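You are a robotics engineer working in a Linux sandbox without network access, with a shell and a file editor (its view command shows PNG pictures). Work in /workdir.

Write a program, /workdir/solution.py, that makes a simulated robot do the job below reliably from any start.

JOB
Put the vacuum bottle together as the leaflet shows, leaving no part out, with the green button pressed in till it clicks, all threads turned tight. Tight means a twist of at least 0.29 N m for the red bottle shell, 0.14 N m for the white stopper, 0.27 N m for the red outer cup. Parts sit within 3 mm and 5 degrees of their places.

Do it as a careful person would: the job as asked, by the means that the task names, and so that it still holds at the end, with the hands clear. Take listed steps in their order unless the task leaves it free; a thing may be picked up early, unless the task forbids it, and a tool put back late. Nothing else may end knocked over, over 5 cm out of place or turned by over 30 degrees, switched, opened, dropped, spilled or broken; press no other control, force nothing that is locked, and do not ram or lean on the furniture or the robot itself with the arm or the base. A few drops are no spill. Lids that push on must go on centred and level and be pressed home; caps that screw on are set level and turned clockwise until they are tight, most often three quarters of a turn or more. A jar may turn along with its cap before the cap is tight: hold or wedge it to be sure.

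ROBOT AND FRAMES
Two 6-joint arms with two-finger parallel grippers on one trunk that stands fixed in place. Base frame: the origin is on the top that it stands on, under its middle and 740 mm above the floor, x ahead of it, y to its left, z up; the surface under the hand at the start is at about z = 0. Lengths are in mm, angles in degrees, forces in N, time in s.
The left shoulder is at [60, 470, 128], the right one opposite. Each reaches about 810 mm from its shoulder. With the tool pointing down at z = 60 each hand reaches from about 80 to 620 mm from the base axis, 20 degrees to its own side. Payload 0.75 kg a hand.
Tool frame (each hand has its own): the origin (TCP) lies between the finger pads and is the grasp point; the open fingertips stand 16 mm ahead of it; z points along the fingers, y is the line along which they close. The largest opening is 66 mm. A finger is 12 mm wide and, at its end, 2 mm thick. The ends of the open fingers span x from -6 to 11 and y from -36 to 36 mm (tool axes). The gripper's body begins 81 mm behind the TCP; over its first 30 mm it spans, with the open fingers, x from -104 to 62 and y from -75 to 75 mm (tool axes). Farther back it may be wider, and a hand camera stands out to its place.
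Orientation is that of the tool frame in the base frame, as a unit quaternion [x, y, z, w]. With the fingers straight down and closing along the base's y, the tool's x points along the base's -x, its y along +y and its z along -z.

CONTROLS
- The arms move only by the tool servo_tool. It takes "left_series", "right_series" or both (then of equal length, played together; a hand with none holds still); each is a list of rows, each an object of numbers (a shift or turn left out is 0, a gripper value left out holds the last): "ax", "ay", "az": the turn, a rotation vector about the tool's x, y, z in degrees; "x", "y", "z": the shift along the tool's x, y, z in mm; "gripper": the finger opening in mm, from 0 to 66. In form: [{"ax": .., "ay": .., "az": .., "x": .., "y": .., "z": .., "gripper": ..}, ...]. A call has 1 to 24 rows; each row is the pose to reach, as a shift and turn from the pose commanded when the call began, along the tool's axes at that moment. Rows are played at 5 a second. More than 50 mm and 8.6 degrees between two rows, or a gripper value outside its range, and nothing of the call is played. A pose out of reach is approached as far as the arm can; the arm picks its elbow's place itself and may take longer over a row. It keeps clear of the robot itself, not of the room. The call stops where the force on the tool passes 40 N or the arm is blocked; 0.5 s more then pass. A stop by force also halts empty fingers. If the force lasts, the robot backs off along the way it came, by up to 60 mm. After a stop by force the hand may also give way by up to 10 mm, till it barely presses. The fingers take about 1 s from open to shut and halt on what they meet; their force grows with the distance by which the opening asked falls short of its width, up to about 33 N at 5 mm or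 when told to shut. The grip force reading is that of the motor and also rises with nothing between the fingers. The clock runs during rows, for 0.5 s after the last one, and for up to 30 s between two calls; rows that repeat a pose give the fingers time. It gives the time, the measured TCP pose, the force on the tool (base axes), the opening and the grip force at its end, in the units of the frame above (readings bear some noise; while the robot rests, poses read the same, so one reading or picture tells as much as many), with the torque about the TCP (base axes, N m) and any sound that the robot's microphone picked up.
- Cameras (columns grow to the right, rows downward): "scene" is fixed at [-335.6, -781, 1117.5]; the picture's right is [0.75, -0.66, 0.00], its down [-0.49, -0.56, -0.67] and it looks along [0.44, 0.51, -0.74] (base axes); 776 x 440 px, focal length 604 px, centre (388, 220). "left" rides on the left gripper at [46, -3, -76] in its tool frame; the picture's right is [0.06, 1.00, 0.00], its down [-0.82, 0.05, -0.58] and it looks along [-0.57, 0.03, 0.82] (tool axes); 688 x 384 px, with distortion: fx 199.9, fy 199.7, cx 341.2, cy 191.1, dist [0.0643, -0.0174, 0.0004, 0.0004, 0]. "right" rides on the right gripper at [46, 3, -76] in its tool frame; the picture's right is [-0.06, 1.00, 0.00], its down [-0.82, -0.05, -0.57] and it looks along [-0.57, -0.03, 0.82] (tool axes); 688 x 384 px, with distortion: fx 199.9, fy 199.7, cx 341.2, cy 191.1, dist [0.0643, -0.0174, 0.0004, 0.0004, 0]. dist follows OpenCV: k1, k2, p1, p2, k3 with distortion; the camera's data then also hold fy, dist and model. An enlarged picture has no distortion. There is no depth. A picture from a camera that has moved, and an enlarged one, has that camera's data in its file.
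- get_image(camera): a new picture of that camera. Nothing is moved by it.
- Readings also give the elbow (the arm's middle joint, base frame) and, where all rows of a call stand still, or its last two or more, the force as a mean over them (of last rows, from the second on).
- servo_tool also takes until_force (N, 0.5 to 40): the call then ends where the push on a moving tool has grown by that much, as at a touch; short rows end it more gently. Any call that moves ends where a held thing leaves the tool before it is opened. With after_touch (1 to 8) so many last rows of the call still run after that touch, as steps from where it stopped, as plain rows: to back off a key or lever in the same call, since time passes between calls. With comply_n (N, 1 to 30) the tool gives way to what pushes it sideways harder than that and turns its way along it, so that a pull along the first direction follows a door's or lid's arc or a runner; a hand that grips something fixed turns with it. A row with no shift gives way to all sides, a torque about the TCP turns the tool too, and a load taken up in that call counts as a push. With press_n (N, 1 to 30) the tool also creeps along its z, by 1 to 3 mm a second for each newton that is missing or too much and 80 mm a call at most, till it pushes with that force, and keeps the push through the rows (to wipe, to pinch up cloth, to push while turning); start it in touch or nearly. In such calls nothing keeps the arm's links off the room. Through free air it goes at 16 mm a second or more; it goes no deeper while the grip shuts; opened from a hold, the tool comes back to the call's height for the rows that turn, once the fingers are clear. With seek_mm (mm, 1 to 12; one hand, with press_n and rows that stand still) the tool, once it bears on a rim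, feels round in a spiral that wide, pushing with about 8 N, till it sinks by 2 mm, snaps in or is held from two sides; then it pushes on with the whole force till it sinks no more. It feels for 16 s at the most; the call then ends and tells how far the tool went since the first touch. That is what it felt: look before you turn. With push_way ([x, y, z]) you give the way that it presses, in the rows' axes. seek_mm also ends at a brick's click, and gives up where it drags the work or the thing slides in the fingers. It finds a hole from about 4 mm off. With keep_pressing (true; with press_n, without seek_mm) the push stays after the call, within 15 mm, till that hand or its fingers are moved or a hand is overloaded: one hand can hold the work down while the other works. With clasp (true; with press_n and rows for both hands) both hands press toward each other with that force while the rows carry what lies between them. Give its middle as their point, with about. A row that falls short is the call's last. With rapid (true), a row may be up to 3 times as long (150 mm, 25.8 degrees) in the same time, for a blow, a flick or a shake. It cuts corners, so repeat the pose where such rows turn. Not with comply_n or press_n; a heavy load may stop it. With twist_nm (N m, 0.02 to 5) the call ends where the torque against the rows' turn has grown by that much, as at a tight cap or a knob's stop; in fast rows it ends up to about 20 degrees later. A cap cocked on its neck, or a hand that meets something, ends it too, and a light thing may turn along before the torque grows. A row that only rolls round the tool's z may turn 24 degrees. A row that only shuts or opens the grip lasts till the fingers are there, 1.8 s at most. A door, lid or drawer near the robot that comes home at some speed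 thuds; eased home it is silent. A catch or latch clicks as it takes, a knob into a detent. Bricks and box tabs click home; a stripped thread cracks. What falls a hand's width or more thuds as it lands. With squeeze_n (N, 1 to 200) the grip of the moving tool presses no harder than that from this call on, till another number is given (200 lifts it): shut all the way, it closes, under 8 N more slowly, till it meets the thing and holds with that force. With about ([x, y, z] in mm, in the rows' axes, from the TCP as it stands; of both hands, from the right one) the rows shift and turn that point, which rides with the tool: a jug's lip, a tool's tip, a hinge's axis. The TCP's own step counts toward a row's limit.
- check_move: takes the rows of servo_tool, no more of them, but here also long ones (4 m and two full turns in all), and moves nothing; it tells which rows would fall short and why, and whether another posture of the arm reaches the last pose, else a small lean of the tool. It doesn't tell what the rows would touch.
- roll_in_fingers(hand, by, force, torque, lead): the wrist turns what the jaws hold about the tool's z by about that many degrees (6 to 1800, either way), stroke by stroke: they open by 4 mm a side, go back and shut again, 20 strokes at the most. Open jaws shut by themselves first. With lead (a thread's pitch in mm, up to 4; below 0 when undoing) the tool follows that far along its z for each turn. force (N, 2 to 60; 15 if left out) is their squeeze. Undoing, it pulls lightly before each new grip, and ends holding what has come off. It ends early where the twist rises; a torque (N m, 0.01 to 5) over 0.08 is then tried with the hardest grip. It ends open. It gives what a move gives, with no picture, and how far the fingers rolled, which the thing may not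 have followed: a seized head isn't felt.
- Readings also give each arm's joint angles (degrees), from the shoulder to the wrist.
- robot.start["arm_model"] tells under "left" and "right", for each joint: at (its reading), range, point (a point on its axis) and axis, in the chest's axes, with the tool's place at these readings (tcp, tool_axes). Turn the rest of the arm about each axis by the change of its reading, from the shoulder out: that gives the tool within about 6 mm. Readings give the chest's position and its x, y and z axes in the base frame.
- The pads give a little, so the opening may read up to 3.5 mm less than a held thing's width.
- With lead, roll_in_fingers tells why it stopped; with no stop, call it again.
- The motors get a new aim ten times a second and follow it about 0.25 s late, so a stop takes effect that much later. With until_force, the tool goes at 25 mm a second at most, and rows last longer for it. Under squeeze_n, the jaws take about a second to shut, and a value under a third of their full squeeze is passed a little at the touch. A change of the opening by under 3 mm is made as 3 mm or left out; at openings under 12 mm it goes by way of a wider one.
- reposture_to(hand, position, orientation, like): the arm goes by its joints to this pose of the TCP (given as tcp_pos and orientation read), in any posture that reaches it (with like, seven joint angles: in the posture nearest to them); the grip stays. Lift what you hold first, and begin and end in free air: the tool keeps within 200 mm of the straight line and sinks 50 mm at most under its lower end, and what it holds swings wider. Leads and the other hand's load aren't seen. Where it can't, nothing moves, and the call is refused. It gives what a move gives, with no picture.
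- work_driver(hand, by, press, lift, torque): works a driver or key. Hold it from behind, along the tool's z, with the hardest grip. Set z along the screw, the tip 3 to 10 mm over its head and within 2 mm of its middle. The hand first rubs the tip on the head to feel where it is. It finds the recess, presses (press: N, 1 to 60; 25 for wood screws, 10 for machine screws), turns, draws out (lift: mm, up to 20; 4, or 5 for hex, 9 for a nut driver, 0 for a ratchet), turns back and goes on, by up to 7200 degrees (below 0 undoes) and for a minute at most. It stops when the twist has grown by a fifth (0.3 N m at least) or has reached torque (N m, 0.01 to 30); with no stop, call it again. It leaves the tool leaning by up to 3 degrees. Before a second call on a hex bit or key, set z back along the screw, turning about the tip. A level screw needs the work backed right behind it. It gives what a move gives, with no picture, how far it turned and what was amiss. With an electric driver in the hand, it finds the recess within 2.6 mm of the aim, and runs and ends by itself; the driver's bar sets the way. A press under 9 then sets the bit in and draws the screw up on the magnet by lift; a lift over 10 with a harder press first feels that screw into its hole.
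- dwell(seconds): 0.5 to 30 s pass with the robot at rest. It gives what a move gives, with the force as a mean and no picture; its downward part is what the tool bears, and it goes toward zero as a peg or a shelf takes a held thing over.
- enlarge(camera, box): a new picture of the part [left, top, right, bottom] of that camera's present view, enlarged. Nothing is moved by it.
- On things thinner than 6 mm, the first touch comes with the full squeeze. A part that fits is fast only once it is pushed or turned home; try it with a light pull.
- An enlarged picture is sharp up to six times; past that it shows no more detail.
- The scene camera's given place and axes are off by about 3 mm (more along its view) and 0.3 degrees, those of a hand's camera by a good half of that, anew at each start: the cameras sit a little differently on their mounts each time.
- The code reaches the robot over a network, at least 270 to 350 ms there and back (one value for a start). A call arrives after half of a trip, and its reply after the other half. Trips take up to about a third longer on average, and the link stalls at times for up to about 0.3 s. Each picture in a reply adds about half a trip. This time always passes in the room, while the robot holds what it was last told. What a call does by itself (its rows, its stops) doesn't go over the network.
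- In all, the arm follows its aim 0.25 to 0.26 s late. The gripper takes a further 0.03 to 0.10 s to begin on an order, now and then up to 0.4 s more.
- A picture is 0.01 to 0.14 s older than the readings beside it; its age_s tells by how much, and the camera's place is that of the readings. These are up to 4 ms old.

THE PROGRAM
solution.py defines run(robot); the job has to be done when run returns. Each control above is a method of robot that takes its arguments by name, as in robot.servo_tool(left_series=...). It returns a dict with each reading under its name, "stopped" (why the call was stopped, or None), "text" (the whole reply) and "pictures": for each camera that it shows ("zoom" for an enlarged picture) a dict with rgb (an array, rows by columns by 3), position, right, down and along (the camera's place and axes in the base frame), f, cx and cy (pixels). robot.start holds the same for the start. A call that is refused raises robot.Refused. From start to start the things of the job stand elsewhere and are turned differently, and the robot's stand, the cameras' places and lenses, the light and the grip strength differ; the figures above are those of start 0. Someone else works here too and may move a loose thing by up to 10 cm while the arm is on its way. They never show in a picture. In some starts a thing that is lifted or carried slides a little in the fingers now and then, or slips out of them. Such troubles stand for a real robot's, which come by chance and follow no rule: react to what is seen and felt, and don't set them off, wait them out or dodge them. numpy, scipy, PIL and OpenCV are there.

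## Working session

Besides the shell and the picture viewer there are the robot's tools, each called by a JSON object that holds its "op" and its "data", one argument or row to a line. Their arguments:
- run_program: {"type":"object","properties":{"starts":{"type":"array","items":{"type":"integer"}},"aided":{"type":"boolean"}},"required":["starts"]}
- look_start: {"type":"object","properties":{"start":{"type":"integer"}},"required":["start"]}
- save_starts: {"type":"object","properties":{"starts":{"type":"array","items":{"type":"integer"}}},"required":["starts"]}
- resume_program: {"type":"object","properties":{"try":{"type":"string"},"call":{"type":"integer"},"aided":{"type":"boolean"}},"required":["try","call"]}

Start 0 reads:
time: 0.0
left_tcp_pos: [340.4, 91.3, 216.2]
left_orientation: [0.003, 1.0, 0.011, -0.008]
left_force: [-0.2, -0.3, 0.4]
left_wrist_torque: [0.06, -0.03, 0.01]
left_width: 66.0
left_finger_force: 0.0
left_joint angles: [53.5, 24.6, 0.0, 57.7, 0.0, 99.1, 53.1]
left_elbow: [167.0, 326.0, 376.1]
right_tcp_pos: [325.3, -133.7, 217.3]
right_orientation: [-0.004, 1.0, -0.008, -0.008]
right_force: [-0.5, 0.7, 0.0]
right_wrist_torque: [0.02, 0.01, -0.02]
right_width: 66.0
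right_finger_force: 0.1
right_joint angles: [51.6, 14.6, 0.0, 72.8, 0.2, 93.9, 51.1]
right_elbow: [142.0, -366.1, 403.0]
chest position: [-0.1, 0.1, 128.0]
chest axes: [[1.0, -0.0002, 0.0], [0.0002, 1.0, 0.0], [0.0, 0.0, 1.0]]
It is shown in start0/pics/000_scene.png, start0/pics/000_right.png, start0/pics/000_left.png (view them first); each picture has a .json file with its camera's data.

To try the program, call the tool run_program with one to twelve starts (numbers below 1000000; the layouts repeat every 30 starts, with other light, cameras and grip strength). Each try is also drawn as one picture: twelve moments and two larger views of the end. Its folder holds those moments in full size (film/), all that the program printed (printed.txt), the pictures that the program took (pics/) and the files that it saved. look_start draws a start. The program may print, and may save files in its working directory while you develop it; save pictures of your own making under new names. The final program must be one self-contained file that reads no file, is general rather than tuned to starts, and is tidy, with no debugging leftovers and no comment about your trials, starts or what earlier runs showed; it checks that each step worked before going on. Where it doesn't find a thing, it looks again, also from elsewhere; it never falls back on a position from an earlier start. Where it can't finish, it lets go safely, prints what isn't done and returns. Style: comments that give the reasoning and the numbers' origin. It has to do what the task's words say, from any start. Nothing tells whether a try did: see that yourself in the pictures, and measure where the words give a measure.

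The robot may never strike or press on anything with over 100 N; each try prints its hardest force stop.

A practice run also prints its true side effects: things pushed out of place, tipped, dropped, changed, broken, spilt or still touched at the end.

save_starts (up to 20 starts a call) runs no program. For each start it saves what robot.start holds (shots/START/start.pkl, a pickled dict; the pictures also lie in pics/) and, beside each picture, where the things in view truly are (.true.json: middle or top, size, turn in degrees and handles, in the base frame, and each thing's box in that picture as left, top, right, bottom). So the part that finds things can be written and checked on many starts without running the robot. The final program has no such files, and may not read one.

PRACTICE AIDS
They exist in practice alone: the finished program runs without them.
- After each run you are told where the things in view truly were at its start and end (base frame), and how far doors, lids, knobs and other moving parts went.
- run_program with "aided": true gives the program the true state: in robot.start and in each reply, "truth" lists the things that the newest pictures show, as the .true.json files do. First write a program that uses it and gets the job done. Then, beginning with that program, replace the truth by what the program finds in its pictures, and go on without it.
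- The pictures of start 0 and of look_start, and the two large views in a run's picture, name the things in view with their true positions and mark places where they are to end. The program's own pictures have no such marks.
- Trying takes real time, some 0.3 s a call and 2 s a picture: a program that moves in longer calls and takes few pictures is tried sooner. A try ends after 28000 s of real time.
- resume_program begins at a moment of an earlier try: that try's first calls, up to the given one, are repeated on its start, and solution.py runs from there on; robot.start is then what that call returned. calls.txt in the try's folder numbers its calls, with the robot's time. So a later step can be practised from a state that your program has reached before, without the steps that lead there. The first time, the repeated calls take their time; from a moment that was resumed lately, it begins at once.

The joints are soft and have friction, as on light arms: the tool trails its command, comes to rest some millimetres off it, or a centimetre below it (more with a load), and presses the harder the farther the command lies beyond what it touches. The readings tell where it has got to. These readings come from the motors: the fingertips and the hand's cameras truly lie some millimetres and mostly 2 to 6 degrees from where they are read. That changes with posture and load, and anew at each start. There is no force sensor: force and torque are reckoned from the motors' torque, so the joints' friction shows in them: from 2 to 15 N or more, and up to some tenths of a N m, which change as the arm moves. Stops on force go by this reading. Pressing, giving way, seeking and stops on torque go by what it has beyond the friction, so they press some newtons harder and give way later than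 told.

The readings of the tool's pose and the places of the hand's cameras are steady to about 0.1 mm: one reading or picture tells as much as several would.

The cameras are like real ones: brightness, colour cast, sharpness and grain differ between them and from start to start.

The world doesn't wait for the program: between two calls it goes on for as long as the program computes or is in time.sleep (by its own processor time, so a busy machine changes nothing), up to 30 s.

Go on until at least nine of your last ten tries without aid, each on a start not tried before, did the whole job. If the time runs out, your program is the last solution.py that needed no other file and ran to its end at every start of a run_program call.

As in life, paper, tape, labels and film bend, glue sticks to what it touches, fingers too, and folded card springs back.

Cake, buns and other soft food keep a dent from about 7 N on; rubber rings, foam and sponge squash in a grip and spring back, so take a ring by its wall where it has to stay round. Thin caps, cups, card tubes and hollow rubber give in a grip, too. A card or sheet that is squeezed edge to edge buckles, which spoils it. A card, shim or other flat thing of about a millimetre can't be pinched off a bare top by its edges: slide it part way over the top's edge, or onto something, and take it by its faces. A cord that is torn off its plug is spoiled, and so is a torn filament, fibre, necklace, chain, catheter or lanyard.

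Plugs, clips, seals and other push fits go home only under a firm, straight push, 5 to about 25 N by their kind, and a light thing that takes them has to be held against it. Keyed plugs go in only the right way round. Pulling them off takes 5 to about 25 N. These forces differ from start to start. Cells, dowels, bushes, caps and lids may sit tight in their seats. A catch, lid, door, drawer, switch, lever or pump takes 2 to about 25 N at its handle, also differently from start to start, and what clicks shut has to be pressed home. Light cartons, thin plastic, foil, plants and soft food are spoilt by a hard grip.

```bash
cd /workdir; ls -laR . | head -50; cat start0/pics/*.json
```

```text
.:
total 16
drwxr-xr-x  4 agent agent 4096 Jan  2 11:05 .
drwxr-xr-x 22 root  root  4096 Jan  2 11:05 ..
drwxr-xr-x  2 agent agent 4096 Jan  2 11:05 pics
drwxr-xr-x  3 agent agent 4096 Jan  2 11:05 start0

./pics:
total 8
drwxr-xr-x 2 agent agent 4096 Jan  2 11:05 .
drwxr-xr-x 4 agent agent 4096 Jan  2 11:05 ..

./start0:
total 12
drwxr-xr-x 3 agent agent 4096 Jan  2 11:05 .
drwxr-xr-x 4 agent agent 4096 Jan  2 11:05 ..
drwxr-xr-x 2 agent agent 4096 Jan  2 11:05 pics

./start0/pics:
total 1136
drwxr-xr-x 2 agent agent   4096 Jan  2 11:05 .
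drwxr-xr-x 3 agent agent   4096 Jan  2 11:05 ..
-rw-r--r-- 1 agent agent    272 Jan  1  1970 000_left.json
-rw-r--r-- 1 agent agent 369283 Jan  1  1970 000_left.png
-rw-r--r-- 1 agent agent    276 Jan  1  1970 000_right.json
-rw-r--r-- 1 agent agent 331843 Jan  1  1970 000_right.png
-rw-r--r-- 1 agent agent    194 Jan  1  1970 000_scene.json
-rw-r--r-- 1 agent agent 433656 Jan  1  1970 000_scene.png
{"position": [295.5, 86.7, 292.1], "right": [-0.0545, 0.9983, 0.0215], "down": [0.8261, 0.0329, 0.5625], "along": [0.5609, 0.0484, -0.8265], "f": 199.9, "cx": 341.2, "cy": 191.1, "fy": 199.7, "dist": [0.0643, -0.0174, 0.0004, 0.0004, 0], "model": "radial", "age_s": 0.112}{"position": [279.2, -130.8, 293.7], "right": [0.0501, 0.9986, -0.0164], "down": [0.8264, -0.0323, 0.5622], "along": [0.5608, -0.0417, -0.8269], "f": 199.9, "cx": 341.2, "cy": 191.1, "fy": 199.7, "dist": [0.0643, -0.0174, 0.0004, 0.0004, 0], "model": "radial", "age_s": 0.111}{"position": [-335.6, -781.0, 1117.5], "right": [0.7544, -0.6564, 0.0], "down": [-0.487, -0.5598, -0.6704], "along": [0.44, 0.5057, -0.742], "f": 604.4, "cx": 388.0, "cy": 220.0, "age_s": 0.138}
```

View /workdir/start0/pics/000_scene.png

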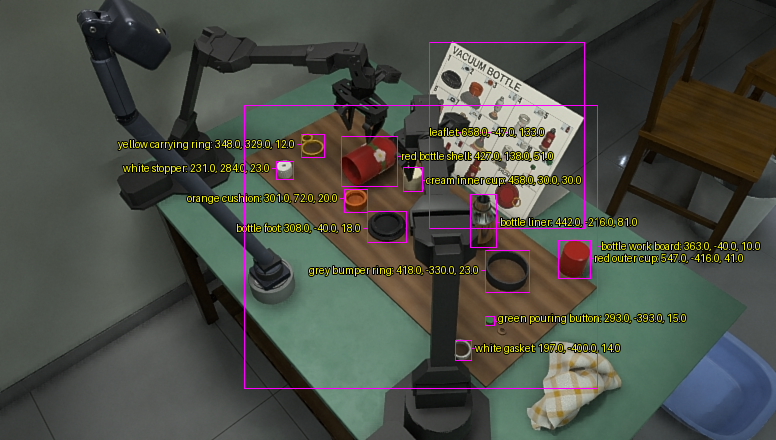

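View /workdir/start0/pics/000_right.png

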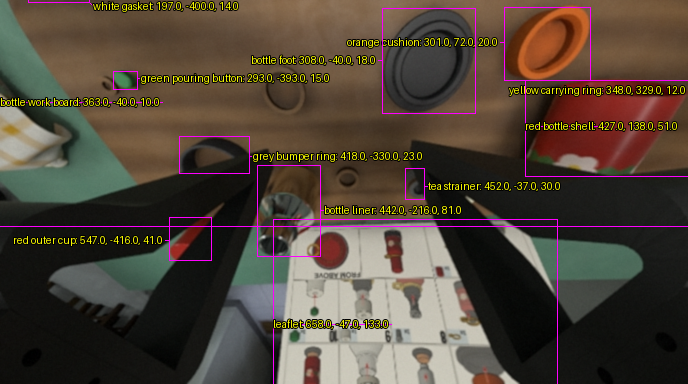

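View /workdir/start0/pics/000_left.png

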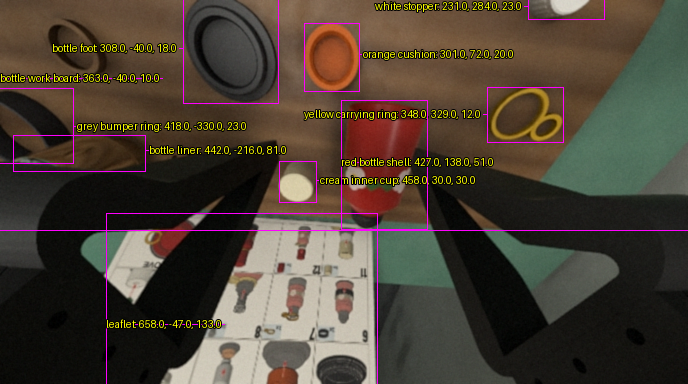

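{"op": "save_starts", "data": {
  "starts": [0,1,2,3,4,5,6,7,8,9,10,11,12,13,14,15,16,17,18,19]
}}

```text
shots/0: start.pkl, pics/000_scene.true.json, pics/000_right.true.json, pics/000_left.true.json
shots/1: start.pkl, pics/000_scene.true.json, pics/000_right.true.json, pics/000_left.true.json
shots/2: start.pkl, pics/000_scene.true.json, pics/000_right.true.json, pics/000_left.true.json
shots/3: start.pkl, pics/000_scene.true.json, pics/000_right.true.json, pics/000_left.true.json
shots/4: start.pkl, pics/000_scene.true.json, pics/000_right.true.json, pics/000_left.true.json
shots/5: start.pkl, pics/000_scene.true.json, pics/000_right.true.json, pics/000_left.true.json
shots/6: start.pkl, pics/000_scene.true.json, pics/000_right.true.json, pics/000_left.true.json
shots/7: start.pkl, pics/000_scene.true.json, pics/000_right.true.json, pics/000_left.true.json
shots/8: start.pkl, pics/000_scene.true.json, pics/000_right.true.json, pics/000_left.true.json
shots/9: start.pkl, pics/000_scene.true.json, pics/000_right.true.json, pics/000_left.true.json
shots/10: start.pkl, pics/000_scene.true.json, pics/000_right.true.json, pics/000_left.true.json
shots/11: start.pkl, pics/000_scene.true.json, pics/000_right.true.json, pics/000_left.true.json
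shots/12: start.pkl, pics/000_scene.true.json, pics/000_right.true.json, pics/000_left.true.json
shots/13: start.pkl, pics/000_scene.true.json, pics/000_right.true.json, pics/000_left.true.json
shots/14: start.pkl, pics/000_scene.true.json, pics/000_right.true.json, pics/000_left.true.json
shots/15: start.pkl, pics/000_scene.true.json, pics/000_right.true.json, pics/000_left.true.json
shots/16: start.pkl, pics/000_scene.true.json, pics/000_right.true.json, pics/000_left.true.json
shots/17: start.pkl, pics/000_scene.true.json, pics/000_right.true.json, pics/000_left.true.json
shots/18: start.pkl, pics/000_scene.true.json, pics/000_right.true.json, pics/000_left.true.json
shots/19: start.pkl, pics/000_scene.true.json, pics/000_right.true.json, pics/000_left.true.json
```

```bash
cd /workdir; nproc; free -g; python3 -c "
import sys, numpy, scipy, cv2, PIL; print(sys.version, numpy.__version__, scipy.__version__, cv2.__version__, PIL.__version__)"; pip list 2>/dev/null | head -50; which gcc g++ cc
```

```text
2
               total        used        free      shared  buff/cache   available
Mem:               3           0           3           0           0           3
Swap:              0           0           0
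3.13.15 (main, Aug  5 2026, 12:25:43) [GCC 15.3.0] 2.3.5 1.16.1 4.12.0 12.3.0which: no gcc in (/usr/local/sbin:/usr/local/bin:/usr/sbin:/usr/bin:/sbin:/bin)
which: no g++ in (/usr/local/sbin:/usr/local/bin:/usr/sbin:/usr/bin:/sbin:/bin)
which: no cc in (/usr/local/sbin:/usr/local/bin:/usr/sbin:/usr/bin:/sbin:/bin)
```

```bash
cd /workdir; ls -R shots/0; cat shots/0/pics/000_scene.true.json; echo; python3 -c "
import pickle
d=pickle.load(open('shots/0/start.pkl','rb'))
for k,v in d.items():
    if k=='pictures':
        for c,p in v.items(): print(c,{a:(b if a!='rgb' else b.shape) for a,b in p.items()})
    else: print(k,':',v)
"
```

```text
shots/0:
pics
start.pkl

shots/0/pics:
000_left.json
000_left.png
000_left.true.json
000_right.json
000_right.png
000_right.true.json
000_scene.json
000_scene.png
000_scene.true.json
{"time_s": 0.0, "things": [{"name": "orange cushion", "centre": [301.0, 72.0, 20.0], "size": [58.0, 58.0, 24.0], "yaw": 68.0, "tilt": 0, "foot_top_z": [8.0, 32.0], "box": [344, 189, 367, 212]}, {"name": "bottle liner", "centre": [442.0, -216.0, 81.0], "size": [70.0, 70.0, 145.0], "yaw": 105.0, "tilt": 0, "foot_top_z": [8.0, 153.0], "box": [470, 194, 496, 247]}, {"name": "white gasket", "centre": [197.0, -400.0, 14.0], "size": [42.0, 42.0, 11.0], "yaw": -178.0, "tilt": 0, "foot_top_z": [8.0, 19.0], "box": [455, 340, 471, 360]}, {"name": "grey bumper ring", "centre": [418.0, -330.0, 23.0], "size": [96.0, 96.0, 30.0], "yaw": -90.0, "tilt": 0, "foot_top_z": [8.0, 38.0], "box": [485, 250, 529, 292]}, {"name": "yellow carrying ring", "centre": [348.0, 329.0, 12.0], "size": [92.0, 62.0, 8.0], "yaw": 74.0, "tilt": 0, "foot_top_z": [8.0, 16.0], "box": [301, 134, 324, 157]}, {"name": "tea strainer", "centre": [452.0, -37.0, 30.0], "size": [32.0, 32.0, 43.0], "yaw":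 -147.0, "tilt": 0, "foot_top_z": [8.0, 51.0]}, {"name": "cream inner cup", "centre": [458.0, 30.0, 30.0], "size": [48.0, 48.0, 44.0], "yaw": -90.0, "tilt": 0, "foot_top_z": [8.0, 52.0], "box": [403, 167, 422, 191]}, {"name": "red bottle shell", "centre": [427.0, 138.0, 51.0], "size": [86.0, 86.0, 172.0], "yaw": 0.0, "tilt": 90, "foot_top_z": [8.0, 94.0], "box": [341, 136, 397, 186]}, {"name": "white stopper", "centre": [231.0, 284.0, 23.0], "size": [40.0, 40.0, 29.0], "yaw": 32.0, "tilt": 0, "foot_top_z": [8.0, 37.0], "box": [276, 161, 293, 179]}, {"name": "green pouring button", "centre": [293.0, -393.0, 15.0], "size": [18.0, 18.0, 14.0], "yaw": -80.0, "tilt": 0, "foot_top_z": [8.0, 23.0], "box": [485, 316, 494, 325]}, {"name": "red outer cup", "centre": [547.0, -416.0, 41.0], "size": [59.0, 59.0, 65.0], "yaw": 175.0, "tilt": 0, "foot_top_z": [8.0, 73.0], "box": [558, 240, 590, 278]}, {"name": "bottle foot", "centre": [308.0, -40.0, 18.0], "size": [96.0, 96.0, 20.0], "yaw": -90.0, "tilt": 0, "foot_top_z": [8.0, 28.0], "box": [367, 211, 406, 242]}, {"name": "bottle work board", "centre": [363.0, -40.0, 10.0], "size": [900.0, 370.0, 20.0], "yaw": -90.0, "tilt": 0, "foot_top_z": [0.0, 20.0], "box": [244, 105, 597, 388]}, {"name": "leaflet", "centre": [658.0, -47.0, 133.0], "size": [420.0, 193.0, 265.0], "yaw": -90.0, "tilt": 0, "foot_top_z": [0.0, 265.0], "box": [429, 42, 584, 228]}]}
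stopped : None
text : time: 0.0
left_tcp_pos: [340.4, 91.3, 216.2]
left_orientation: [0.003, 1.0, 0.011, -0.008]
left_force: [-0.2, -0.3, 0.4]
left_wrist_torque: [0.06, -0.03, 0.01]
left_width: 66.0
left_finger_force: 0.0
left_joint angles: [53.5, 24.6, 0.0, 57.7, 0.0, 99.1, 53.1]
left_elbow: [167.0, 326.0, 376.1]
right_tcp_pos: [325.3, -133.7, 217.3]
right_orientation: [-0.004, 1.0, -0.008, -0.008]
right_force: [-0.5, 0.7, 0.0]
right_wrist_torque: [0.02, 0.01, -0.02]
right_width: 66.0
right_finger_force: 0.1
right_joint angles: [51.6, 14.6, 0.0, 72.8, 0.2, 93.9, 51.1]
right_elbow: [142.0, -366.1, 403.0]
chest position: [-0.1, 0.1, 128.0]
chest axes: [[1.0, -0.0002, 0.0], [0.0002, 1.0, 0.0], [0.0, 0.0, 1.0]]
time : 0.0
left_tcp_pos : [340.4, 91.3, 216.2]
left_orientation : [0.003, 1.0, 0.011, -0.008]
left_force : [-0.2, -0.3, 0.4]
left_wrist_torque : [0.06, -0.03, 0.01]
left_width : 66.0
left_finger_force : 0.0
left_joint angles : [53.5, 24.6, 0.0, 57.7, 0.0, 99.1, 53.1]
left_elbow : [167.0, 326.0, 376.1]
right_tcp_pos : [325.3, -133.7, 217.3]
right_orientation : [-0.004, 1.0, -0.008, -0.008]
right_force : [-0.5, 0.7, 0.0]
right_wrist_torque : [0.02, 0.01, -0.02]
right_width : 66.0
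right_finger_force : 0.1
right_joint angles : [51.6, 14.6, 0.0, 72.8, 0.2, 93.9, 51.1]
right_elbow : [142.0, -366.1, 403.0]
chest position : [-0.1, 0.1, 128.0]
chest axes : [[1.0, -0.0002, 0.0], [0.0002, 1.0, 0.0], [0.0, 0.0, 1.0]]
scene {'position': array([-335.6, -781. , 1117.5]), 'right': array([ 0.7544, -0.6564,  0.    ]), 'down': array([-0.487 , -0.5598, -0.6704]), 'along': array([ 0.44  ,  0.5057, -0.742 ]), 'f': 604.4, 'cx': 388.0, 'cy': 220.0, 'age_s': 0.138, 'rgb': (440, 776, 3)}
right {'position': array([ 279.2, -130.8,  293.7]), 'right': array([ 0.0501,  0.9986, -0.0164]), 'down': array([ 0.8264, -0.0323,  0.5622]), 'along': array([ 0.5608, -0.0417, -0.8269]), 'f': 199.9, 'cx': 341.2, 'cy': 191.1, 'fy': 199.7, 'dist': array([ 0.0643, -0.0174,  0.0004,  0.0004,  0.    ]), 'model': 'radial', 'age_s': 0.111, 'rgb': (384, 688, 3)}
left {'position': array([295.5,  86.7, 292.1]), 'right': array([-0.0545,  0.9983,  0.0215]), 'down': array([0.8261, 0.0329, 0.5625]), 'along': array([ 0.5609,  0.0484, -0.8265]), 'f': 199.9, 'cx': 341.2, 'cy': 191.1, 'fy': 199.7, 'dist': array([ 0.0643, -0.0174,  0.0004,  0.0004,  0.    ]), 'model': 'radial', 'age_s': 0.112, 'rgb': (384, 688, 3)}
arm_model : {'left': {'at': [53.49, 24.62, 0.0, 57.74, 0.04, 99.15, 53.12], 'range': [[-175.0, 175.0], [-104.0, 70.0], [0.0, 0.0], [2.0, 178.0], [-175.0, 175.0], [-105.0, 126.0], [-175.0, 175.0]], 'point': [[60.0, 470.0, -48.0], [60.0, 470.0, 0.0], [60.0, 470.0, 0.0], [166.6, 326.0, 248.0], [284.5, 166.7, 274.5], [343.4, 87.0, 287.8], [341.8, 89.2, 183.1]], 'axis': [[0.0, 0.0, -1.0], [0.8038, 0.5949, 0.0], [0.0, 0.0, 0.0], [0.8038, 0.5949, 0.0], [-0.5896, 0.7967, -0.1329], [0.8038, 0.5948, -0.0006], [0.0162, -0.0208, 0.9997]], 'slides': [False, False, False, False, False, False, False], 'tcp': [340.3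, 91.2, 88.1], 'tool_axes': [[-0.9999, 0.0057, 0.0155], [0.006, 0.9998, 0.0207], [-0.0154, 0.0208, -0.9997]]}, 'right': {'at': [51.64, 14.56, 0.0, 72.83, 0.19, 93.89, 51.1], 'range': [[-175.0, 175.0], [-104.0, 70.0], [0.0, 0.0], [2.0, 178.0], [-175.0, 175.0], [-105.0, 126.0], [-175.0, 175.0]], 'point': [[60.0, -470.0, -48.0], [60.0, -470.0, 0.0], [60.0, -470.0, 0.0], [142.6, -365.7, 275.4], [266.6, -209.0, 284.6], [328.6, -130.7, 289.1], [326.8, -132.3, 184.4]], 'axis': [[0.0, 0.0, 1.0], [-0.7841, 0.6206, 0.0], [0.0, 0.0, 0.0], [-0.7841, 0.6206, 0.0], [0.62, 0.7833, 0.0456], [-0.7842, 0.6205, 0.0034], [-0.0165, -0.0154, -0.9997]], 'slides': [False, False, False, False, False, False, False], 'tcp': [325.4, -133.8, 89.4], 'tool_axes': [[-0.9998, -0.0087, 0.0158], [-0.0089, 0.9998, -0.0153], [-0.0157, -0.0154, -0.9998]]}}
```

{"op": "save_starts", "data": {
  "starts": [20,21,22,23,24,25,26,27,28,29]
}}

```text
shots/20: start.pkl, pics/000_scene.true.json, pics/000_right.true.json, pics/000_left.true.json
shots/21: start.pkl, pics/000_scene.true.json, pics/000_right.true.json, pics/000_left.true.json
shots/22: start.pkl, pics/000_scene.true.json, pics/000_right.true.json, pics/000_left.true.json
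shots/23: start.pkl, pics/000_scene.true.json, pics/000_right.true.json, pics/000_left.true.json
shots/24: start.pkl, pics/000_scene.true.json, pics/000_right.true.json, pics/000_left.true.json
shots/25: start.pkl, pics/000_scene.true.json, pics/000_right.true.json, pics/000_left.true.json
shots/26: start.pkl, pics/000_scene.true.json, pics/000_right.true.json, pics/000_left.true.json
shots/27: start.pkl, pics/000_scene.true.json, pics/000_right.true.json, pics/000_left.true.json
shots/28: start.pkl, pics/000_scene.true.json, pics/000_right.true.json, pics/000_left.true.json
shots/29: start.pkl, pics/000_scene.true.json, pics/000_right.true.json, pics/000_left.true.json
```

```bash
cd /workdir; cat > solution.py <<'EOF'
import numpy as np
from PIL import Image
def run(robot):
    print([k for k in robot.start])
    print(dir(robot))
    def z(cam, box, name):
        r = robot.enlarge(camera=cam, box=box)
        p = r['pictures']['zoom']
        print(name, {k:v for k,v in p.items() if k!='rgb'}, p['rgb'].shape, r.get('time'))
        print(r['text'])
        Image.fromarray(p['rgb']).save(name+'.png')
    z('scene',[420,35,600,235],'leaf_all')
    z('scene',[430,40,530,120],'leaf_a')
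    z('scene',[490,70,590,150],'leaf_b')
    z('scene',[470,130,580,220],'leaf_c')
    z('scene',[270,120,430,220],'p_a')
    z('scene',[350,170,510,270],'p_b')
    z('scene',[440,230,600,370],'p_c')
    z('right',[270,215,560,384],'r_leaf')
    z('left',[100,215,390,384],'l_leaf')
EOF
python3 - <<'EOF'
import json,glob,numpy as np
from PIL import Image
names=None
for s in range(30):
    th={}
    for c in ['scene','left','right']:
        for t in json.load(open(f'/workdir/shots/{s}/pics/000_{c}.true.json'))['things']: th[t['name']]=t
    print(s,' | '.join(f"{n.split()[-1][:6]} {t['centre'][0]:.0f},{t['centre'][1]:.0f},{t['centre'][2]:.0f} y{t['yaw']:.0f} t{t['tilt']}" for n,t in sorted(th.items())))
ims=[Image.open(f'/workdir/shots/{s}/pics/000_scene.png') for s in range(30)]
for k in range(5):
    W=Image.new('RGB',(776*2,440*3))
    for i in range(6): W.paste(ims[k*6+i],((i%2)*776,(i//2)*440))
    W.save(f'/tmp/m{k}.png')
EOF
```

```text
0 foot 308,-40,18 y-90 t0 | liner 442,-216,81 y105 t0 | board 363,-40,10 y-90 t0 | cup 458,30,30 y-90 t0 | button 293,-393,15 y-80 t0 | ring 418,-330,23 y-90 t0 | leafle 658,-47,133 y-90 t0 | cushio 301,72,20 y68 t0 | shell 427,138,51 y0 t90 | cup 547,-416,41 y175 t0 | strain 452,-37,30 y-147 t0 | gasket 197,-400,14 y-178 t0 | stoppe 231,284,23 y32 t0 | ring 348,329,12 y74 t0Traceback (most recent call last):
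  File "<stdin>", line 8, in <module>
  File "<stdin>", line 8, in <genexpr>
KeyError: 'yaw'
```

{"op": "run_program", "data": {
  "starts": [0],
  "aided": true
}}

```text
start 0: the program ran to its end; ended at 6 s after 9 calls; force stops 0; side effects: none; picture: runs/003_start0/film.png
truly, at the start (base frame, mm): orange cushion middle [301.0, 72.0, 20.0], turned 68.0 degrees; bottle liner middle [442.0, -216.0, 81.0], turned 105.0 degrees; white gasket middle [197.0, -400.0, 14.0], turned -178.0 degrees; grey bumper ring middle [418.0, -330.0, 23.0], turned -90.0 degrees; yellow carrying ring middle [348.0, 329.0, 12.0], turned 74.0 degrees; tea strainer middle [452.0, -37.0, 30.0], turned -147.0 degrees; cream inner cup middle [458.0, 30.0, 30.0], turned -90.0 degrees; red bottle shell middle [427.0, 138.0, 51.0], turned 0.0 degrees; white stopper middle [231.0, 284.0, 23.0], turned 32.0 degrees; green pouring button middle [293.0, -393.0, 15.0], turned -80.0 degrees; red outer cup middle [547.0, -416.0, 41.0], turned 175.0 degrees; bottle foot middle [308.0, -40.0, 18.0], turned -90.0 degrees; bottle work board middle [363.0, -40.0, 10.0], turned -90.0 degrees; leaflet middle [658.0, -47.0, 133.0], turned -90.0 degrees
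truly, at the end (base frame, mm): orange cushion middle [301.0, 72.0, 20.0], turned 68.0 degrees; bottle liner middle [442.0, -216.0, 81.0], turned 105.0 degrees; white gasket middle [197.0, -400.0, 14.0], turned -178.0 degrees; grey bumper ring middle [418.0, -330.0, 23.0], turned -90.0 degrees; yellow carrying ring middle [348.0, 329.0, 12.0], turned 74.0 degrees; tea strainer middle [452.0, -37.0, 30.0], turned -147.0 degrees; cream inner cup middle [458.0, 30.0, 30.0], turned -90.0 degrees; red bottle shell middle [427.0, 138.0, 51.0], turned 0.0 degrees; white stopper middle [231.0, 284.0, 23.0], turned 32.0 degrees; green pouring button middle [293.0, -393.0, 15.0], turned -80.0 degrees; red outer cup middle [547.0, -416.0, 41.0], turned 175.0 degrees; bottle foot middle [308.0, -40.0, 18.0], turned -90.0 degrees; bottle work board middle [363.0, -40.0, 10.0], turned -90.0 degrees; leaflet middle [658.0, -47.0, 133.0], turned -90.0 degrees
 776, 3) None
2.20 times; it has an f, cx and cy of its own
leaf_a {'position': array([-335.6, -781. , 1117.5]), 'right': array([ 0.7544, -0.6564,  0.    ]), 'down': array([-0.487 , -0.5598, -0.6704]), 'along': array([ 0.44  ,  0.5057, -0.742 ]), 'f': 3324.4, 'cx': -118.0, 'cy': 990.0, 'age_s': 0.117} (440, 776, 3) None
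5.50 times; it has an f, cx and cy of its own
leaf_b {'position': array([-335.6, -781. , 1117.5]), 'right': array([ 0.7544, -0.6564,  0.    ]), 'down': array([-0.487 , -0.5598, -0.6704]), 'along': array([ 0.44  ,  0.5057, -0.742 ]), 'f': 3324.4, 'cx': -448.0, 'cy': 825.0, 'age_s': 0.13} (440, 776, 3) None
5.50 times; it has an f, cx and cy of its own
leaf_c {'position': array([-335.6, -781. , 1117.5]), 'right': array([ 0.7544, -0.6564,  0.    ]), 'down': array([-0.487 , -0.5598, -0.6704]), 'along': array([ 0.44  ,  0.5057, -0.742 ]), 'f': 2955.1, 'cx': -281.8, 'cy': 440.0, 'age_s': 0.12} (440, 776, 3) None
4.89 times; it has an f, cx and cy of its own
p_a {'position': array([-335.6, -781. , 1117.5]), 'right': array([ 0.7544, -0.6564,  0.    ]), 'down': array([-0.487 , -0.5598, -0.6704]), 'along': array([ 0.44  ,  0.5057, -0.742 ]), 'f': 2659.6, 'cx': 555.2, 'cy': 440.0, 'age_s': 0.123} (440, 776, 3) None
4.40 times; it has an f, cx and cy of its own
p_b {'position': array([-335.6, -781. , 1117.5]), 'right': array([ 0.7544, -0.6564,  0.    ]), 'down': array([-0.487 , -0.5598, -0.6704]), 'along': array([ 0.44  ,  0.5057, -0.742 ]), 'f': 2659.6, 'cx': 203.2, 'cy': 220.0, 'age_s': 0.122} (440, 776, 3) None
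4.40 times; it has an f, cx and cy of its own
p_c {'position': array([-335.6, -781. , 1117.5]), 'right': array([ 0.7544, -0.6564,  0.    ]), 'down': array([-0.487 , -0.5598, -0.6704]), 'along': array([ 0.44  ,  0.5057, -0.742 ]), 'f': 1899.7, 'cx': -26.9, 'cy': -31.4, 'age_s': 0.135} (440, 776, 3) None
3.14 times; it has an f, cx and cy of its own
r_leaf {'position': array([ 279.2, -130.7,  293.6]), 'right': array([ 0.0499,  0.9986, -0.016 ]), 'down': array([ 0.8263, -0.0323,  0.5624]), 'along': array([ 0.5611, -0.0413, -0.8268]), 'f': 472.3, 'cx': 181.5, 'cy': -53.7, 'age_s': 0.118} (382, 688, 3) None
2.36 times; it has an f, cx and cy of its own
l_leaf {'position': array([295.6,  86.5, 292.1]), 'right': array([-0.0546,  0.9984,  0.0177]), 'down': array([0.8254, 0.0351, 0.5634]), 'along': array([ 0.5618,  0.0453, -0.826 ]), 'f': 471.4, 'cx': 556.6, 'cy': -53.4, 'age_s': 0.112} (382, 688, 3) None
2.36 times; it has an f, cx and cy of its own
```

```bash
cd /workdir; ls -R runs/003_start0; head -c 1500 runs/003_start0/printed.txt; cat runs/003_start0/calls.txt
```

```text
runs/003_start0:
calls.txt
film
film.png
l_leaf.png
leaf_a.png
leaf_all.png
leaf_b.png
leaf_c.png
p_a.png
p_b.png
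p_c.png
pics
printed.txt
r_leaf.png
solution.py

runs/003_start0/film:
00_0s.png
01_0s.png
02_0s.png
03_5s.png
04_5s.png
05_5s.png
06_5s.png
07_5s.png
08_5s.png
09_6s.png
10_6s.png
11_6s.png

runs/003_start0/pics:
000_left.json
000_left.png
000_right.json
000_right.png
000_scene.json
000_scene.png
001_zoom.json
001_zoom.png
002_zoom.json
002_zoom.png
003_zoom.json
003_zoom.png
004_zoom.json
004_zoom.png
005_zoom.json
005_zoom.png
006_zoom.json
006_zoom.png
007_zoom.json
007_zoom.png
008_zoom.json
008_zoom.png
010_zoom.json
010_zoom.png
['stopped', 'text', 'time', 'left_tcp_pos', 'left_orientation', 'left_force', 'left_wrist_torque', 'left_width', 'left_finger_force', 'left_joint angles', 'left_elbow', 'right_tcp_pos', 'right_orientation', 'right_force', 'right_wrist_torque', 'right_width', 'right_finger_force', 'right_joint angles', 'right_elbow', 'chest position', 'chest axes', 'truth', 'pictures', 'arm_model']
['Refused', '__class__', '__copy__', '__deepcopy__', '__delattr__', '__dict__', '__dir__', '__doc__', '__eq__', '__firstlineno__', '__format__', '__ge__', '__getattr__', '__getattribute__', '__getstate__', '__gt__', '__hash__', '__init__', '__init_subclass__', '__le__', '__lt__', '__module__', '__ne__', '__new__', '__reduce__', '__reduce_ex__', '__repr__', '__setattr__', '__sizeof__', '__static_attributes__', '__str__', '__subclasshook__', '__weakref__', '_answer', '_n', 'start']
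leaf_all {'position': array([-335.6, -781. , 1117.5]), 'right': array([ 0.7544, -0.6564,  0.    ]), 'down': array([-0.487 , -0.5598, -0.6704]), 'along': array([ 0.44  ,  0.5057, -0.742 ]), 'f': 1329.8, 'cx': 119.6, 'cy': 407.0, 'age_s': 0.127} (440, 776, 3) None
2.20 times; it has an f, cx and cy of its own
leaf_a {'position': array([-335.6, -781. , 1117.5]), 'right': array([ 0.7544, -0.6564,  0.    ]), 'down': array([-0.487 , -0.5598, -0.6704]), 'along': array([ 0.44  ,  0.5057, -0.742 ]), 'f': 3324.4, 'cx': -118.0, 'cy': 990.0, 'age_s': 0.117} (440, 776, 3) None
5.50 times; it has an f, cx and cy of its own
leaf_b {'posit1 0.2 s enlarge
2 0.9 s enlarge
3 1.6 s enlarge
4 2.2 s enlarge
5 2.9 s enlarge
6 3.6 s enlarge
7 4.3 s enlarge
8 5.0 s enlarge
9 5.7 s enlarge
```

View /workdir/runs/003_start0/leaf_all.png

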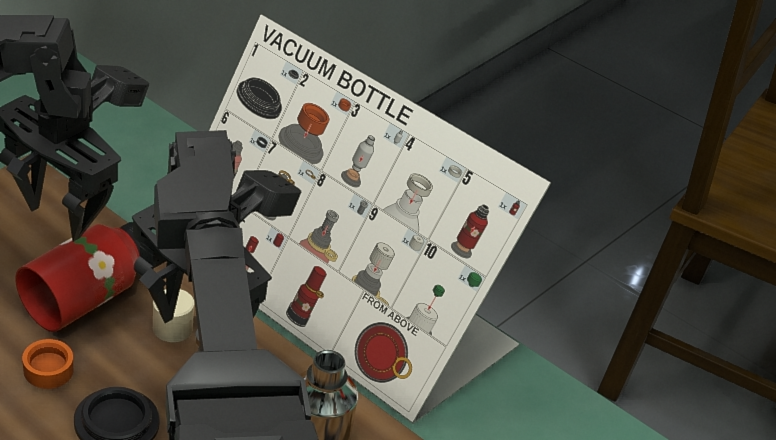

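View /workdir/runs/003_start0/film.png

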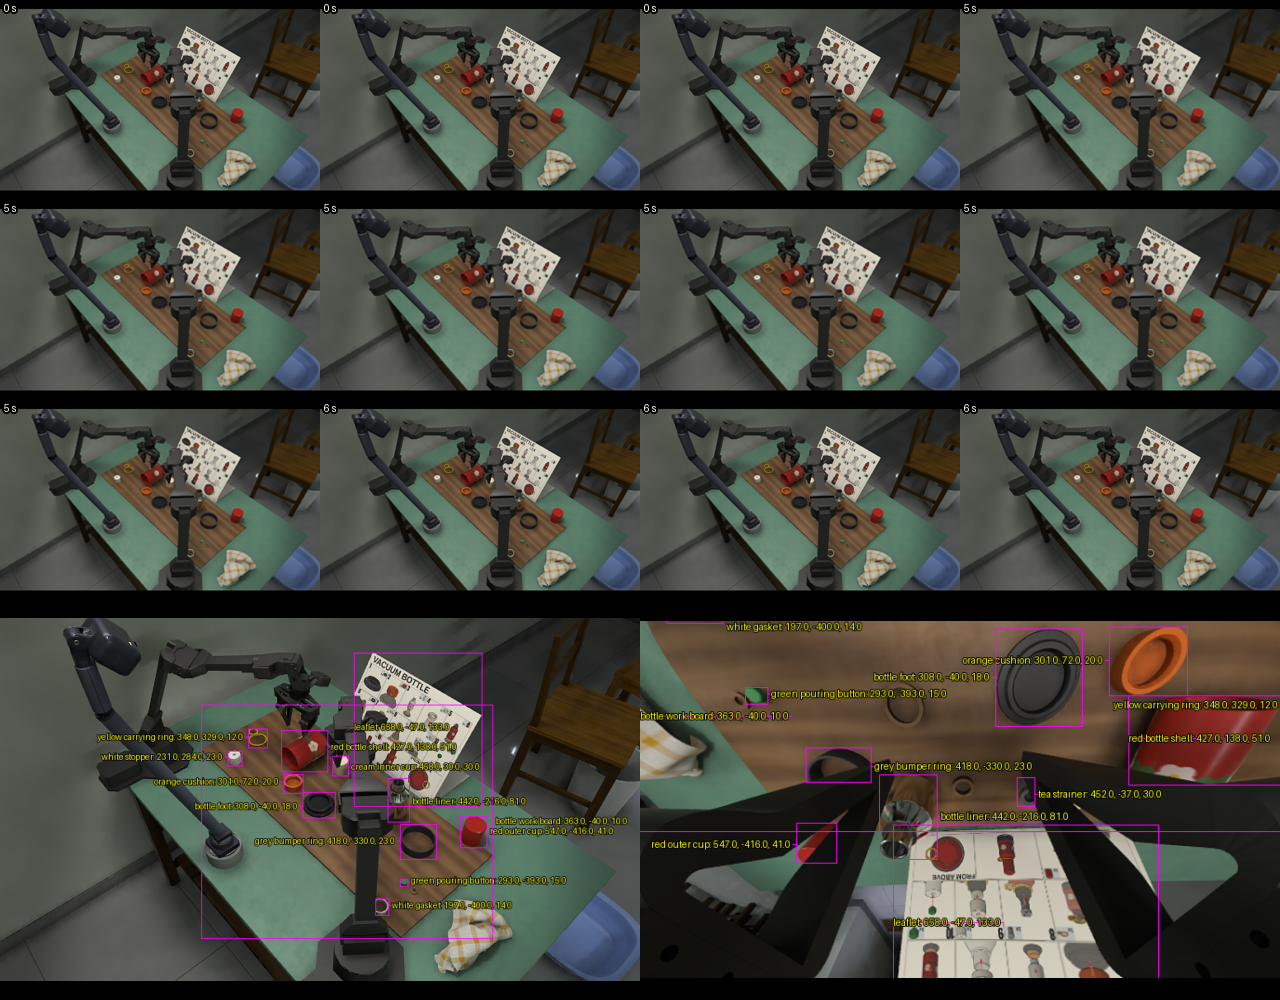

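```bash
cd /workdir; python3 - <<'EOF'
import json,glob,numpy as np
from PIL import Image
for s in range(30):
    th={}
    for c in ['scene','left','right']:
        for t in json.load(open(f'/workdir/shots/{s}/pics/000_{c}.true.json'))['things']: th[t['name']]=t
    print(s,' | '.join(f"{n.split()[0][:3]+n.split()[-1][:3]} {t['centre'][0]:.0f},{t['centre'][1]:.0f},{t['centre'][2]:.0f} y{t.get('yaw',999):.0f}"+(f" t{t.get('tilt')}" if t.get('tilt') else '') for n,t in sorted(th.items())))
ims=[Image.open(f'/workdir/shots/{s}/pics/000_scene.png') for s in range(30)]
for k in range(5):
    W=Image.new('RGB',(776*2,440*3))
    for i in range(6): W.paste(ims[k*6+i],((i%2)*776,(i//2)*440))
    W.save(f'/tmp/m{k}.png')
W=Image.new('RGB',(776*2,440*3))
for i,n in enumerate(['leaf_a','leaf_b','leaf_c','p_a','p_b','p_c']): W.paste(Image.open(f'runs/003_start0/{n}.png'),((i%2)*776,(i//2)*440))
W.save('/tmp/z.png')
EOF
```

```text
0 botfoo 308,-40,18 y-90 | botlin 442,-216,81 y105 | botboa 363,-40,10 y-90 | crecup 458,30,30 y-90 | grebut 293,-393,15 y-80 | grerin 418,-330,23 y-90 | lealea 658,-47,133 y-90 | oracus 301,72,20 y68 | redshe 427,138,51 y0 t90 | redcup 547,-416,41 y175 | teastr 452,-37,30 y-147 | whigas 197,-400,14 y-178 | whisto 231,284,23 y32 | yelrin 348,329,12 y74
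1 botfoo 308,10,18 y-90 | botlin 318,-160,81 y-90 | botboa 363,10,10 y-90 | crecup 443,119,30 y165 | grebut 277,-378,15 y-26 | grerin 421,-239,23 y98 | lealea 656,10,133 y-90 | oracus 189,-129,20 y-177 | redshe 398,210,94 y-90 | redcup 515,-450,39 y11 t15 | teastr 508,15,30 y80 | whigas 210,-365,14 y17 | whisto 134,305,15 y93 | yelrin 501,332,12 y-22 | yeltea 307,-554,26 y999
2 botfoo 308,-40,18 y-90 | botlin 389,-218,81 y34 | botboa 363,-40,10 y-90 | crecup 479,-49,30 y119 | grebut 275,-404,15 y-95 | grerin 418,-330,23 y-90 | lealea 656,-40,133 y-90 | oracus 197,-28,20 y151 | redshe 321,160,51 y-140 t90 | redcup 478,-425,41 y-90 | teastr 431,110,30 y-169 | whigas 210,-384,14 y144 | whisto 119,291,15 y-171 | yelrin 498,249,12 y65
3 botfoo 308,10,18 y-90 | botlin 435,-149,81 y131 | botboa 363,10,10 y-90 | crecup 485,-12,30 y-168 | grebut 296,-299,15 y163 | grerin 394,-334,23 y-60 | lealea 662,49,133 y-91 | oracus 208,172,20 y-132 | redshe 401,176,51 y-145 t90 | redcup 540,-394,41 y-164 | teastr 505,209,30 y8 | whigas 206,-398,14 y68 | whisto 159,286,18 y-76 t13 | yelrin 416,383,12 y-77
4 botfoo 308,60,18 y-90 | botlin 367,204,81 y97 | botboa 363,60,10 y-90 | crecup 369,-47,30 y-178 | grebut 298,-325,15 y-90 | grerin 511,-264,23 y-87 | lealea 658,94,133 y-90 | oracus 161,147,17 y65 t11 | redshe 493,240,51 y87 t90 | redcup 533,-383,39 y-108 t14 | teastr 459,2,30 y19 | whigas 187,-222,14 y-84 | whisto 197,342,23 y-115 | yelrin 443,396,12 y-134
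5 botfoo 308,110,18 y-90 | botlin 318,-60,81 y-90 | botboa 363,110,10 y-90 | crecup 512,233,30 y66 | grebut 293,-216,15 y-132 | grerin 474,-126,23 y-102 | lealea 658,75,133 y-90 | oracus 169,286,18 y-127 t14 | redshe 454,335,51 y10 t90 | redcup 504,-356,38 y-31 t12 | teastr 500,135,30 y147 | whigas 224,-229,14 y-175 | whisto 202,414,23 y-175 | yelrin 345,517,12 y156
6 botfoo 308,10,18 y-90 | botlin 389,-156,81 y-78 | botboa 363,10,10 y-90 | crecup 461,7,30 y28 | grebut 291,-394,15 y-23 | grerin 527,-288,23 y144 | lealea 656,10,133 y-90 | oracus 213,-162,20 y-42 | redshe 428,228,51 y141 t90 | redcup 320,-253,41 y3 | teastr 324,110,30 y-35 | whisto 227,321,23 y-147 | yelrin 324,398,12 y13
7 botfoo 308,60,18 y-90 | botlin 318,-110,81 y-90 | botboa 363,60,10 y-90 | crecup 426,43,30 y99 | grebut 309,-335,15 y61 | grerin 464,-214,23 y149 | lealea 656,60,133 y-90 | oracus 208,52,20 y93 | redshe 343,223,51 y-5 t90 | redcup 531,-359,41 y-68 | teastr 489,149,30 y-81 | whigas 230,-268,14 y5 | whisto 210,342,23 y178 | yelrin 433,446,12 y-175
8 botfoo 308,-40,18 y-90 | botlin 330,-141,81 y7 | botboa 363,-40,10 y-90 | crecup 443,-75,30 y84 | grebut 303,-488,15 y-120 | grerin 440,-268,23 y-177 | lealea 656,-40,133 y-90 | oracus 196,136,20 y-154 | redshe 365,155,51 y129 t90 | redcup 558,-310,39 y48 t15 | teastr 511,-49,30 y-69 | whigas 225,-344,14 y158 | whisto 226,225,23 y-153 | yelrin 502,276,12 y-110
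9 botfoo 308,-40,18 y-90 | botlin 318,-210,81 y-90 | botboa 363,-40,10 y-90 | crecup 487,-153,30 y57 | grebut 294,-395,15 y136 | grerin 477,-321,23 y-76 | lealea 656,-40,133 y-90 | oracus 197,-102,20 y30 | redshe 418,125,51 y-99 t90 | redcup 380,-448,41 y-106 | teastr 401,-32,30 y-70 | whigas 229,-410,14 y-56 | whisto 220,262,23 y96 | yelrin 335,282,12 y38 | yeltea 307,-604,26 y999
10 botfoo 308,-40,18 y-90 | botlin 475,-84,81 y-31 | botboa 363,-40,10 y-90 | crecup 391,116,30 y5 | grebut 290,-511,9 y-11 t90 | grerin 442,-309,23 y-166 | lealea 656,-40,133 y-90 | oracus 187,-32,20 y-131 | redshe 476,160,51 y-109 t90 | redcup 388,-459,41 y53 | teastr 412,9,30 y-66 | whigas 216,-468,14 y30 | whisto 239,261,23 y8 | yelrin 462,285,12 y-125
11 botfoo 308,60,18 y-90 | botlin 390,-116,81 y105 | botboa 363,60,10 y-90 | crecup 475,29,30 y107 | grebut 276,-329,15 y-18 | grerin 397,-251,23 y73 | lealea 664,75,133 y-90 | oracus 251,167,20 y-96 | redshe 434,194,51 y-21 t90 | redcup 537,-344,41 y115 | teastr 499,-113,30 y104 | whigas 273,-261,14 y-15 | whisto 160,328,19 y60 t13 | yelrin 485,388,12 y33 | yeltea 307,-504,26 y999
12 botfoo 308,60,18 y-90 | botlin 318,-110,81 y-90 | botboa 363,60,10 y-90 | crecup 508,238,30 y-100 | grebut 298,-325,15 y-90 | grerin 430,-217,23 y-4 | lealea 656,60,133 y-90 | oracus 157,207,17 y-172 t10 | redshe 402,200,51 y7 t90 | redcup 368,-338,41 y177 | teastr 487,-15,30 y163 | whigas 162,-203,10 y-14 t13 | whisto 194,337,23 y-14 | yelrin 487,375,12 y78
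13 botfoo 308,10,18 y-90 | botlin 318,-160,81 y-90 | botboa 363,10,10 y-90 | crecup 506,121,30 y123 | grebut 291,-344,15 y101 | grerin 440,-258,23 y-81 | lealea 656,10,133 y-90 | oracus 144,-103,12 y-169 | redshe 423,12,51 y113 t90 | redcup 503,-395,41 y2 | teastr 456,-162,30 y-35 | whigas 193,-232,14 y179 | whisto 167,283,20 y-20 t17 | yelrin 356,423,12 y129
14 botfoo 308,-40,18 y-90 | botlin 318,-210,81 y-90 | botboa 363,-40,10 y-90 | crecup 420,40,30 y149 | grebut 290,-476,15 y-107 | grerin 355,-324,23 y13 | lealea 656,-40,133 y-90 | oracus 182,19,20 y-12 | redshe 395,150,51 y111 t90 | redcup 470,-309,41 y-124 | teastr 397,-137,30 y146 | whigas 207,-371,14 y106 | whisto 190,275,23 y66 | yelrin 466,341,12 y-154
15 botfoo 308,10,18 y-90 | botlin 384,-113,81 y60 | botboa 363,10,10 y-90 | crecup 456,154,30 y13 | grebut 294,-261,15 y-27 | grerin 424,-226,23 y92 | lealea 656,10,133 y-90 | oracus 126,116,12 y129 | redshe 362,154,51 y-79 t90 | redcup 358,-335,41 y-38 | teastr 486,7,30 y32 | whigas 273,-347,14 y-126 | whisto 243,380,23 y117 | yelrin 390,325,12 y166
16 botfoo 308,10,18 y-90 | botlin 409,-167,81 y-16 | botboa 363,10,10 y-90 | crecup 494,127,30 y131 | grebut 218,-221,15 y-53 | grerin 523,-279,23 y84 | lealea 656,10,133 y-90 | oracus 217,126,20 y140 | redshe 369,211,51 y-168 t90 | redcup 384,-351,41 y-141 | teastr 506,10,30 y77 | whigas 186,-297,14 y124 | whisto 253,329,23 y98 | yelrin 380,391,12 y-108
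17 botfoo 308,-40,18 y-90 | botlin 318,-210,81 y-90 | botboa 363,-40,10 y-90 | crecup 490,-238,30 y18 | grebut 301,-281,15 y-177 | grerin 542,-400,23 y-155 | lealea 658,-40,133 y-90 | oracus 258,71,20 y-111 | redshe 370,127,51 y-170 t90 | redcup 411,-454,41 y106 | teastr 423,-165,30 y-179 | whisto 165,279,19 y-112 t16 | yelrin 372,383,12 y132 | yeltea 307,-604,26 y999
18 botfoo 308,10,18 y-90 | botlin 318,-160,81 y-90 | botboa 363,10,10 y-90 | crecup 416,116,30 y65 | grebut 304,-415,15 y-65 | grerin 464,-211,23 y153 | lealea 662,-5,133 y-90 | oracus 154,-42,16 y165 t9 | redshe 295,142,51 y-119 t90 | redcup 445,-363,41 y-45 | teastr 480,1,30 y102 | whigas 208,-405,14 y-44 | whisto 235,362,23 y-27 | yelrin 389,372,12 y-49
19 botfoo 308,-40,18 y-90 | botlin 442,-219,81 y-83 | botboa 363,-40,10 y-90 | crecup 388,59,30 y-40 | grebut 291,-479,15 y-10 | grerin 531,-466,21 y-29 t8 | lealea 656,-40,133 y-90 | oracus 174,-165,19 y121 t17 | redshe 462,168,51 y-1 t90 | redcup 535,-317,41 y64 | teastr 512,-142,30 y-164 | whigas 223,-353,14 y-73 | whisto 158,240,15 y-83 | yelrin 350,331,12 y80
20 botfoo 308,60,18 y-90 | botlin 318,-110,81 y-90 | botboa 363,60,10 y-90 | crecup 354,164,30 y-64 | grebut 296,-383,15 y-96 | grerin 462,-208,23 y-2 | lealea 661,8,133 y-91 | oracus 209,183,20 y168 | redshe 454,183,51 y143 t90 | redcup 452,-346,41 y125 | teastr 432,49,30 y-85 | whigas 193,-189,14 y-23 | whisto 170,329,20 y-46 t21 | yelrin 337,387,12 y-36
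21 botfoo 308,-40,18 y-90 | botlin 457,-254,81 y160 | botboa 363,-40,10 y-90 | crecup 462,-81,30 y107 | grebut 299,-322,15 y4 | grerin 317,-425,23 y87 | lealea 656,-40,133 y-90 | oracus 160,34,17 y-74 t11 | redshe 370,139,51 y1 t90 | redcup 560,-374,38 y34 t14 | teastr 319,45,30 y166 | whisto 163,270,19 y-31 t14 | yelrin 395,366,12 y71
22 botfoo 308,-40,18 y-90 | botlin 318,-210,81 y-90 | botboa 363,-40,10 y-90 | crecup 490,-23,30 y-114 | grebut 289,-521,7 y46 t180 | grerin 385,-352,23 y-92 | lealea 656,-40,133 y-90 | oracus 173,152,19 y-135 t16 | redshe 334,114,51 y-121 t90 | redcup 515,-390,41 y167 | teastr 441,-111,30 y11 | whigas 210,-291,14 y-134 | whisto 218,231,23 y-5 | yelrin 344,316,12 y-115
23 botfoo 308,-40,18 y-90 | botlin 318,-210,81 y-90 | botboa 363,-40,10 y-90 | crecup 483,133,30 y159 | grebut 279,-416,15 y-157 | grerin 472,-317,23 y123 | lealea 656,-40,133 y-90 | oracus 159,119,17 y-103 t10 | redshe 375,135,51 y-26 t90 | redcup 422,-453,41 y-62 | teastr 485,-57,30 y109 | whigas 212,-413,14 y119 | whisto 113,252,15 y-15 | yelrin 360,357,12 y30
24 botfoo 308,10,18 y-90 | botlin 383,-101,81 y32 | botboa 363,10,10 y-90 | crecup 429,29,30 y-114 | grebut 288,-438,15 y-176 | grerin 345,-239,23 y-88 | lealea 659,1,133 y-89 | oracus 197,159,20 y-96 | redshe 363,139,51 y178 t90 | redcup 394,-395,41 y-63 | teastr 471,-181,30 y94 | whigas 225,-378,14 y-87 | whisto 57,274,15 y-108 | yelrin 511,282,12 y-177
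25 botfoo 308,-40,18 y-90 | botlin 466,-214,81 y73 | botboa 363,-40,10 y-90 | crecup 442,64,30 y-137 | grebut 294,-318,15 y66 | grerin 371,-324,23 y3 | lealea 662,-48,133 y-91 | oracus 221,133,20 y147 | redshe 398,160,94 y-90 | redcup 513,-473,41 y-59 | teastr 402,-88,30 y36 | whigas 221,-307,14 y2 | whisto 77,234,15 y59 | yelrin 387,347,12 y121
26 botfoo 308,-40,18 y-90 | botlin 318,-210,81 y-90 | botboa 363,-40,10 y-90 | crecup 462,-57,30 y107 | grebut 289,-463,15 y-49 | grerin 418,-330,23 y-90 | lealea 656,-40,133 y-90 | oracus 255,79,20 y-93 | redshe 399,109,51 y-44 t90 | redcup 430,-433,41 y151 | teastr 390,-235,30 y-105 | whigas 219,-344,14 y-90 | whisto 171,269,21 y-107 t23 | yelrin 339,338,12 y-35
27 botfoo 308,60,18 y-90 | botlin 318,-110,81 y-90 | botboa 363,60,10 y-90 | crecup 506,54,30 y158 | grebut 278,-198,15 y92 | grerin 477,-168,23 y3 | lealea 656,60,133 y-90 | oracus 293,218,20 y-168 | redshe 480,242,51 y-64 t90 | redcup 563,-355,38 y177 t12 | teastr 483,140,30 y-44 | whigas 205,-364,14 y-80 | whisto 90,331,15 y40 | yelrin 400,423,12 y-107
28 botfoo 308,60,18 y-90 | botlin 318,-110,81 y-90 | botboa 363,60,10 y-90 | crecup 469,64,30 y-141 | grebut 310,-380,15 y134 | grerin 370,-265,23 y-120 | lealea 656,60,133 y-90 | oracus 194,-71,20 y-14 | redshe 422,257,51 y-135 t90 | redcup 448,-400,39 y-123 t15 | teastr 305,230,30 y74 | whigas 201,-191,14 y25 | whisto 215,357,23 y115 | yelrin 491,410,12 y123 | yeltea 307,-504,26 y999
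29 botfoo 308,10,18 y-90 | botlin 384,-129,81 y-17 | botboa 363,10,10 y-90 | crecup 427,-30,30 y173 | grebut 289,-406,15 y-143 | grerin 364,-287,23 y-26 | lealea 657,84,133 y-90 | oracus 196,132,20 y97 | redshe 394,127,51 y-21 t90 | redcup 560,-359,38 y159 t13 | teastr 467,-205,30 y74 | whigas 211,-226,14 y72 | whisto 203,363,23 y167 | yelrin 426,434,12 y116 | yeltea 307,-554,26 y999
```

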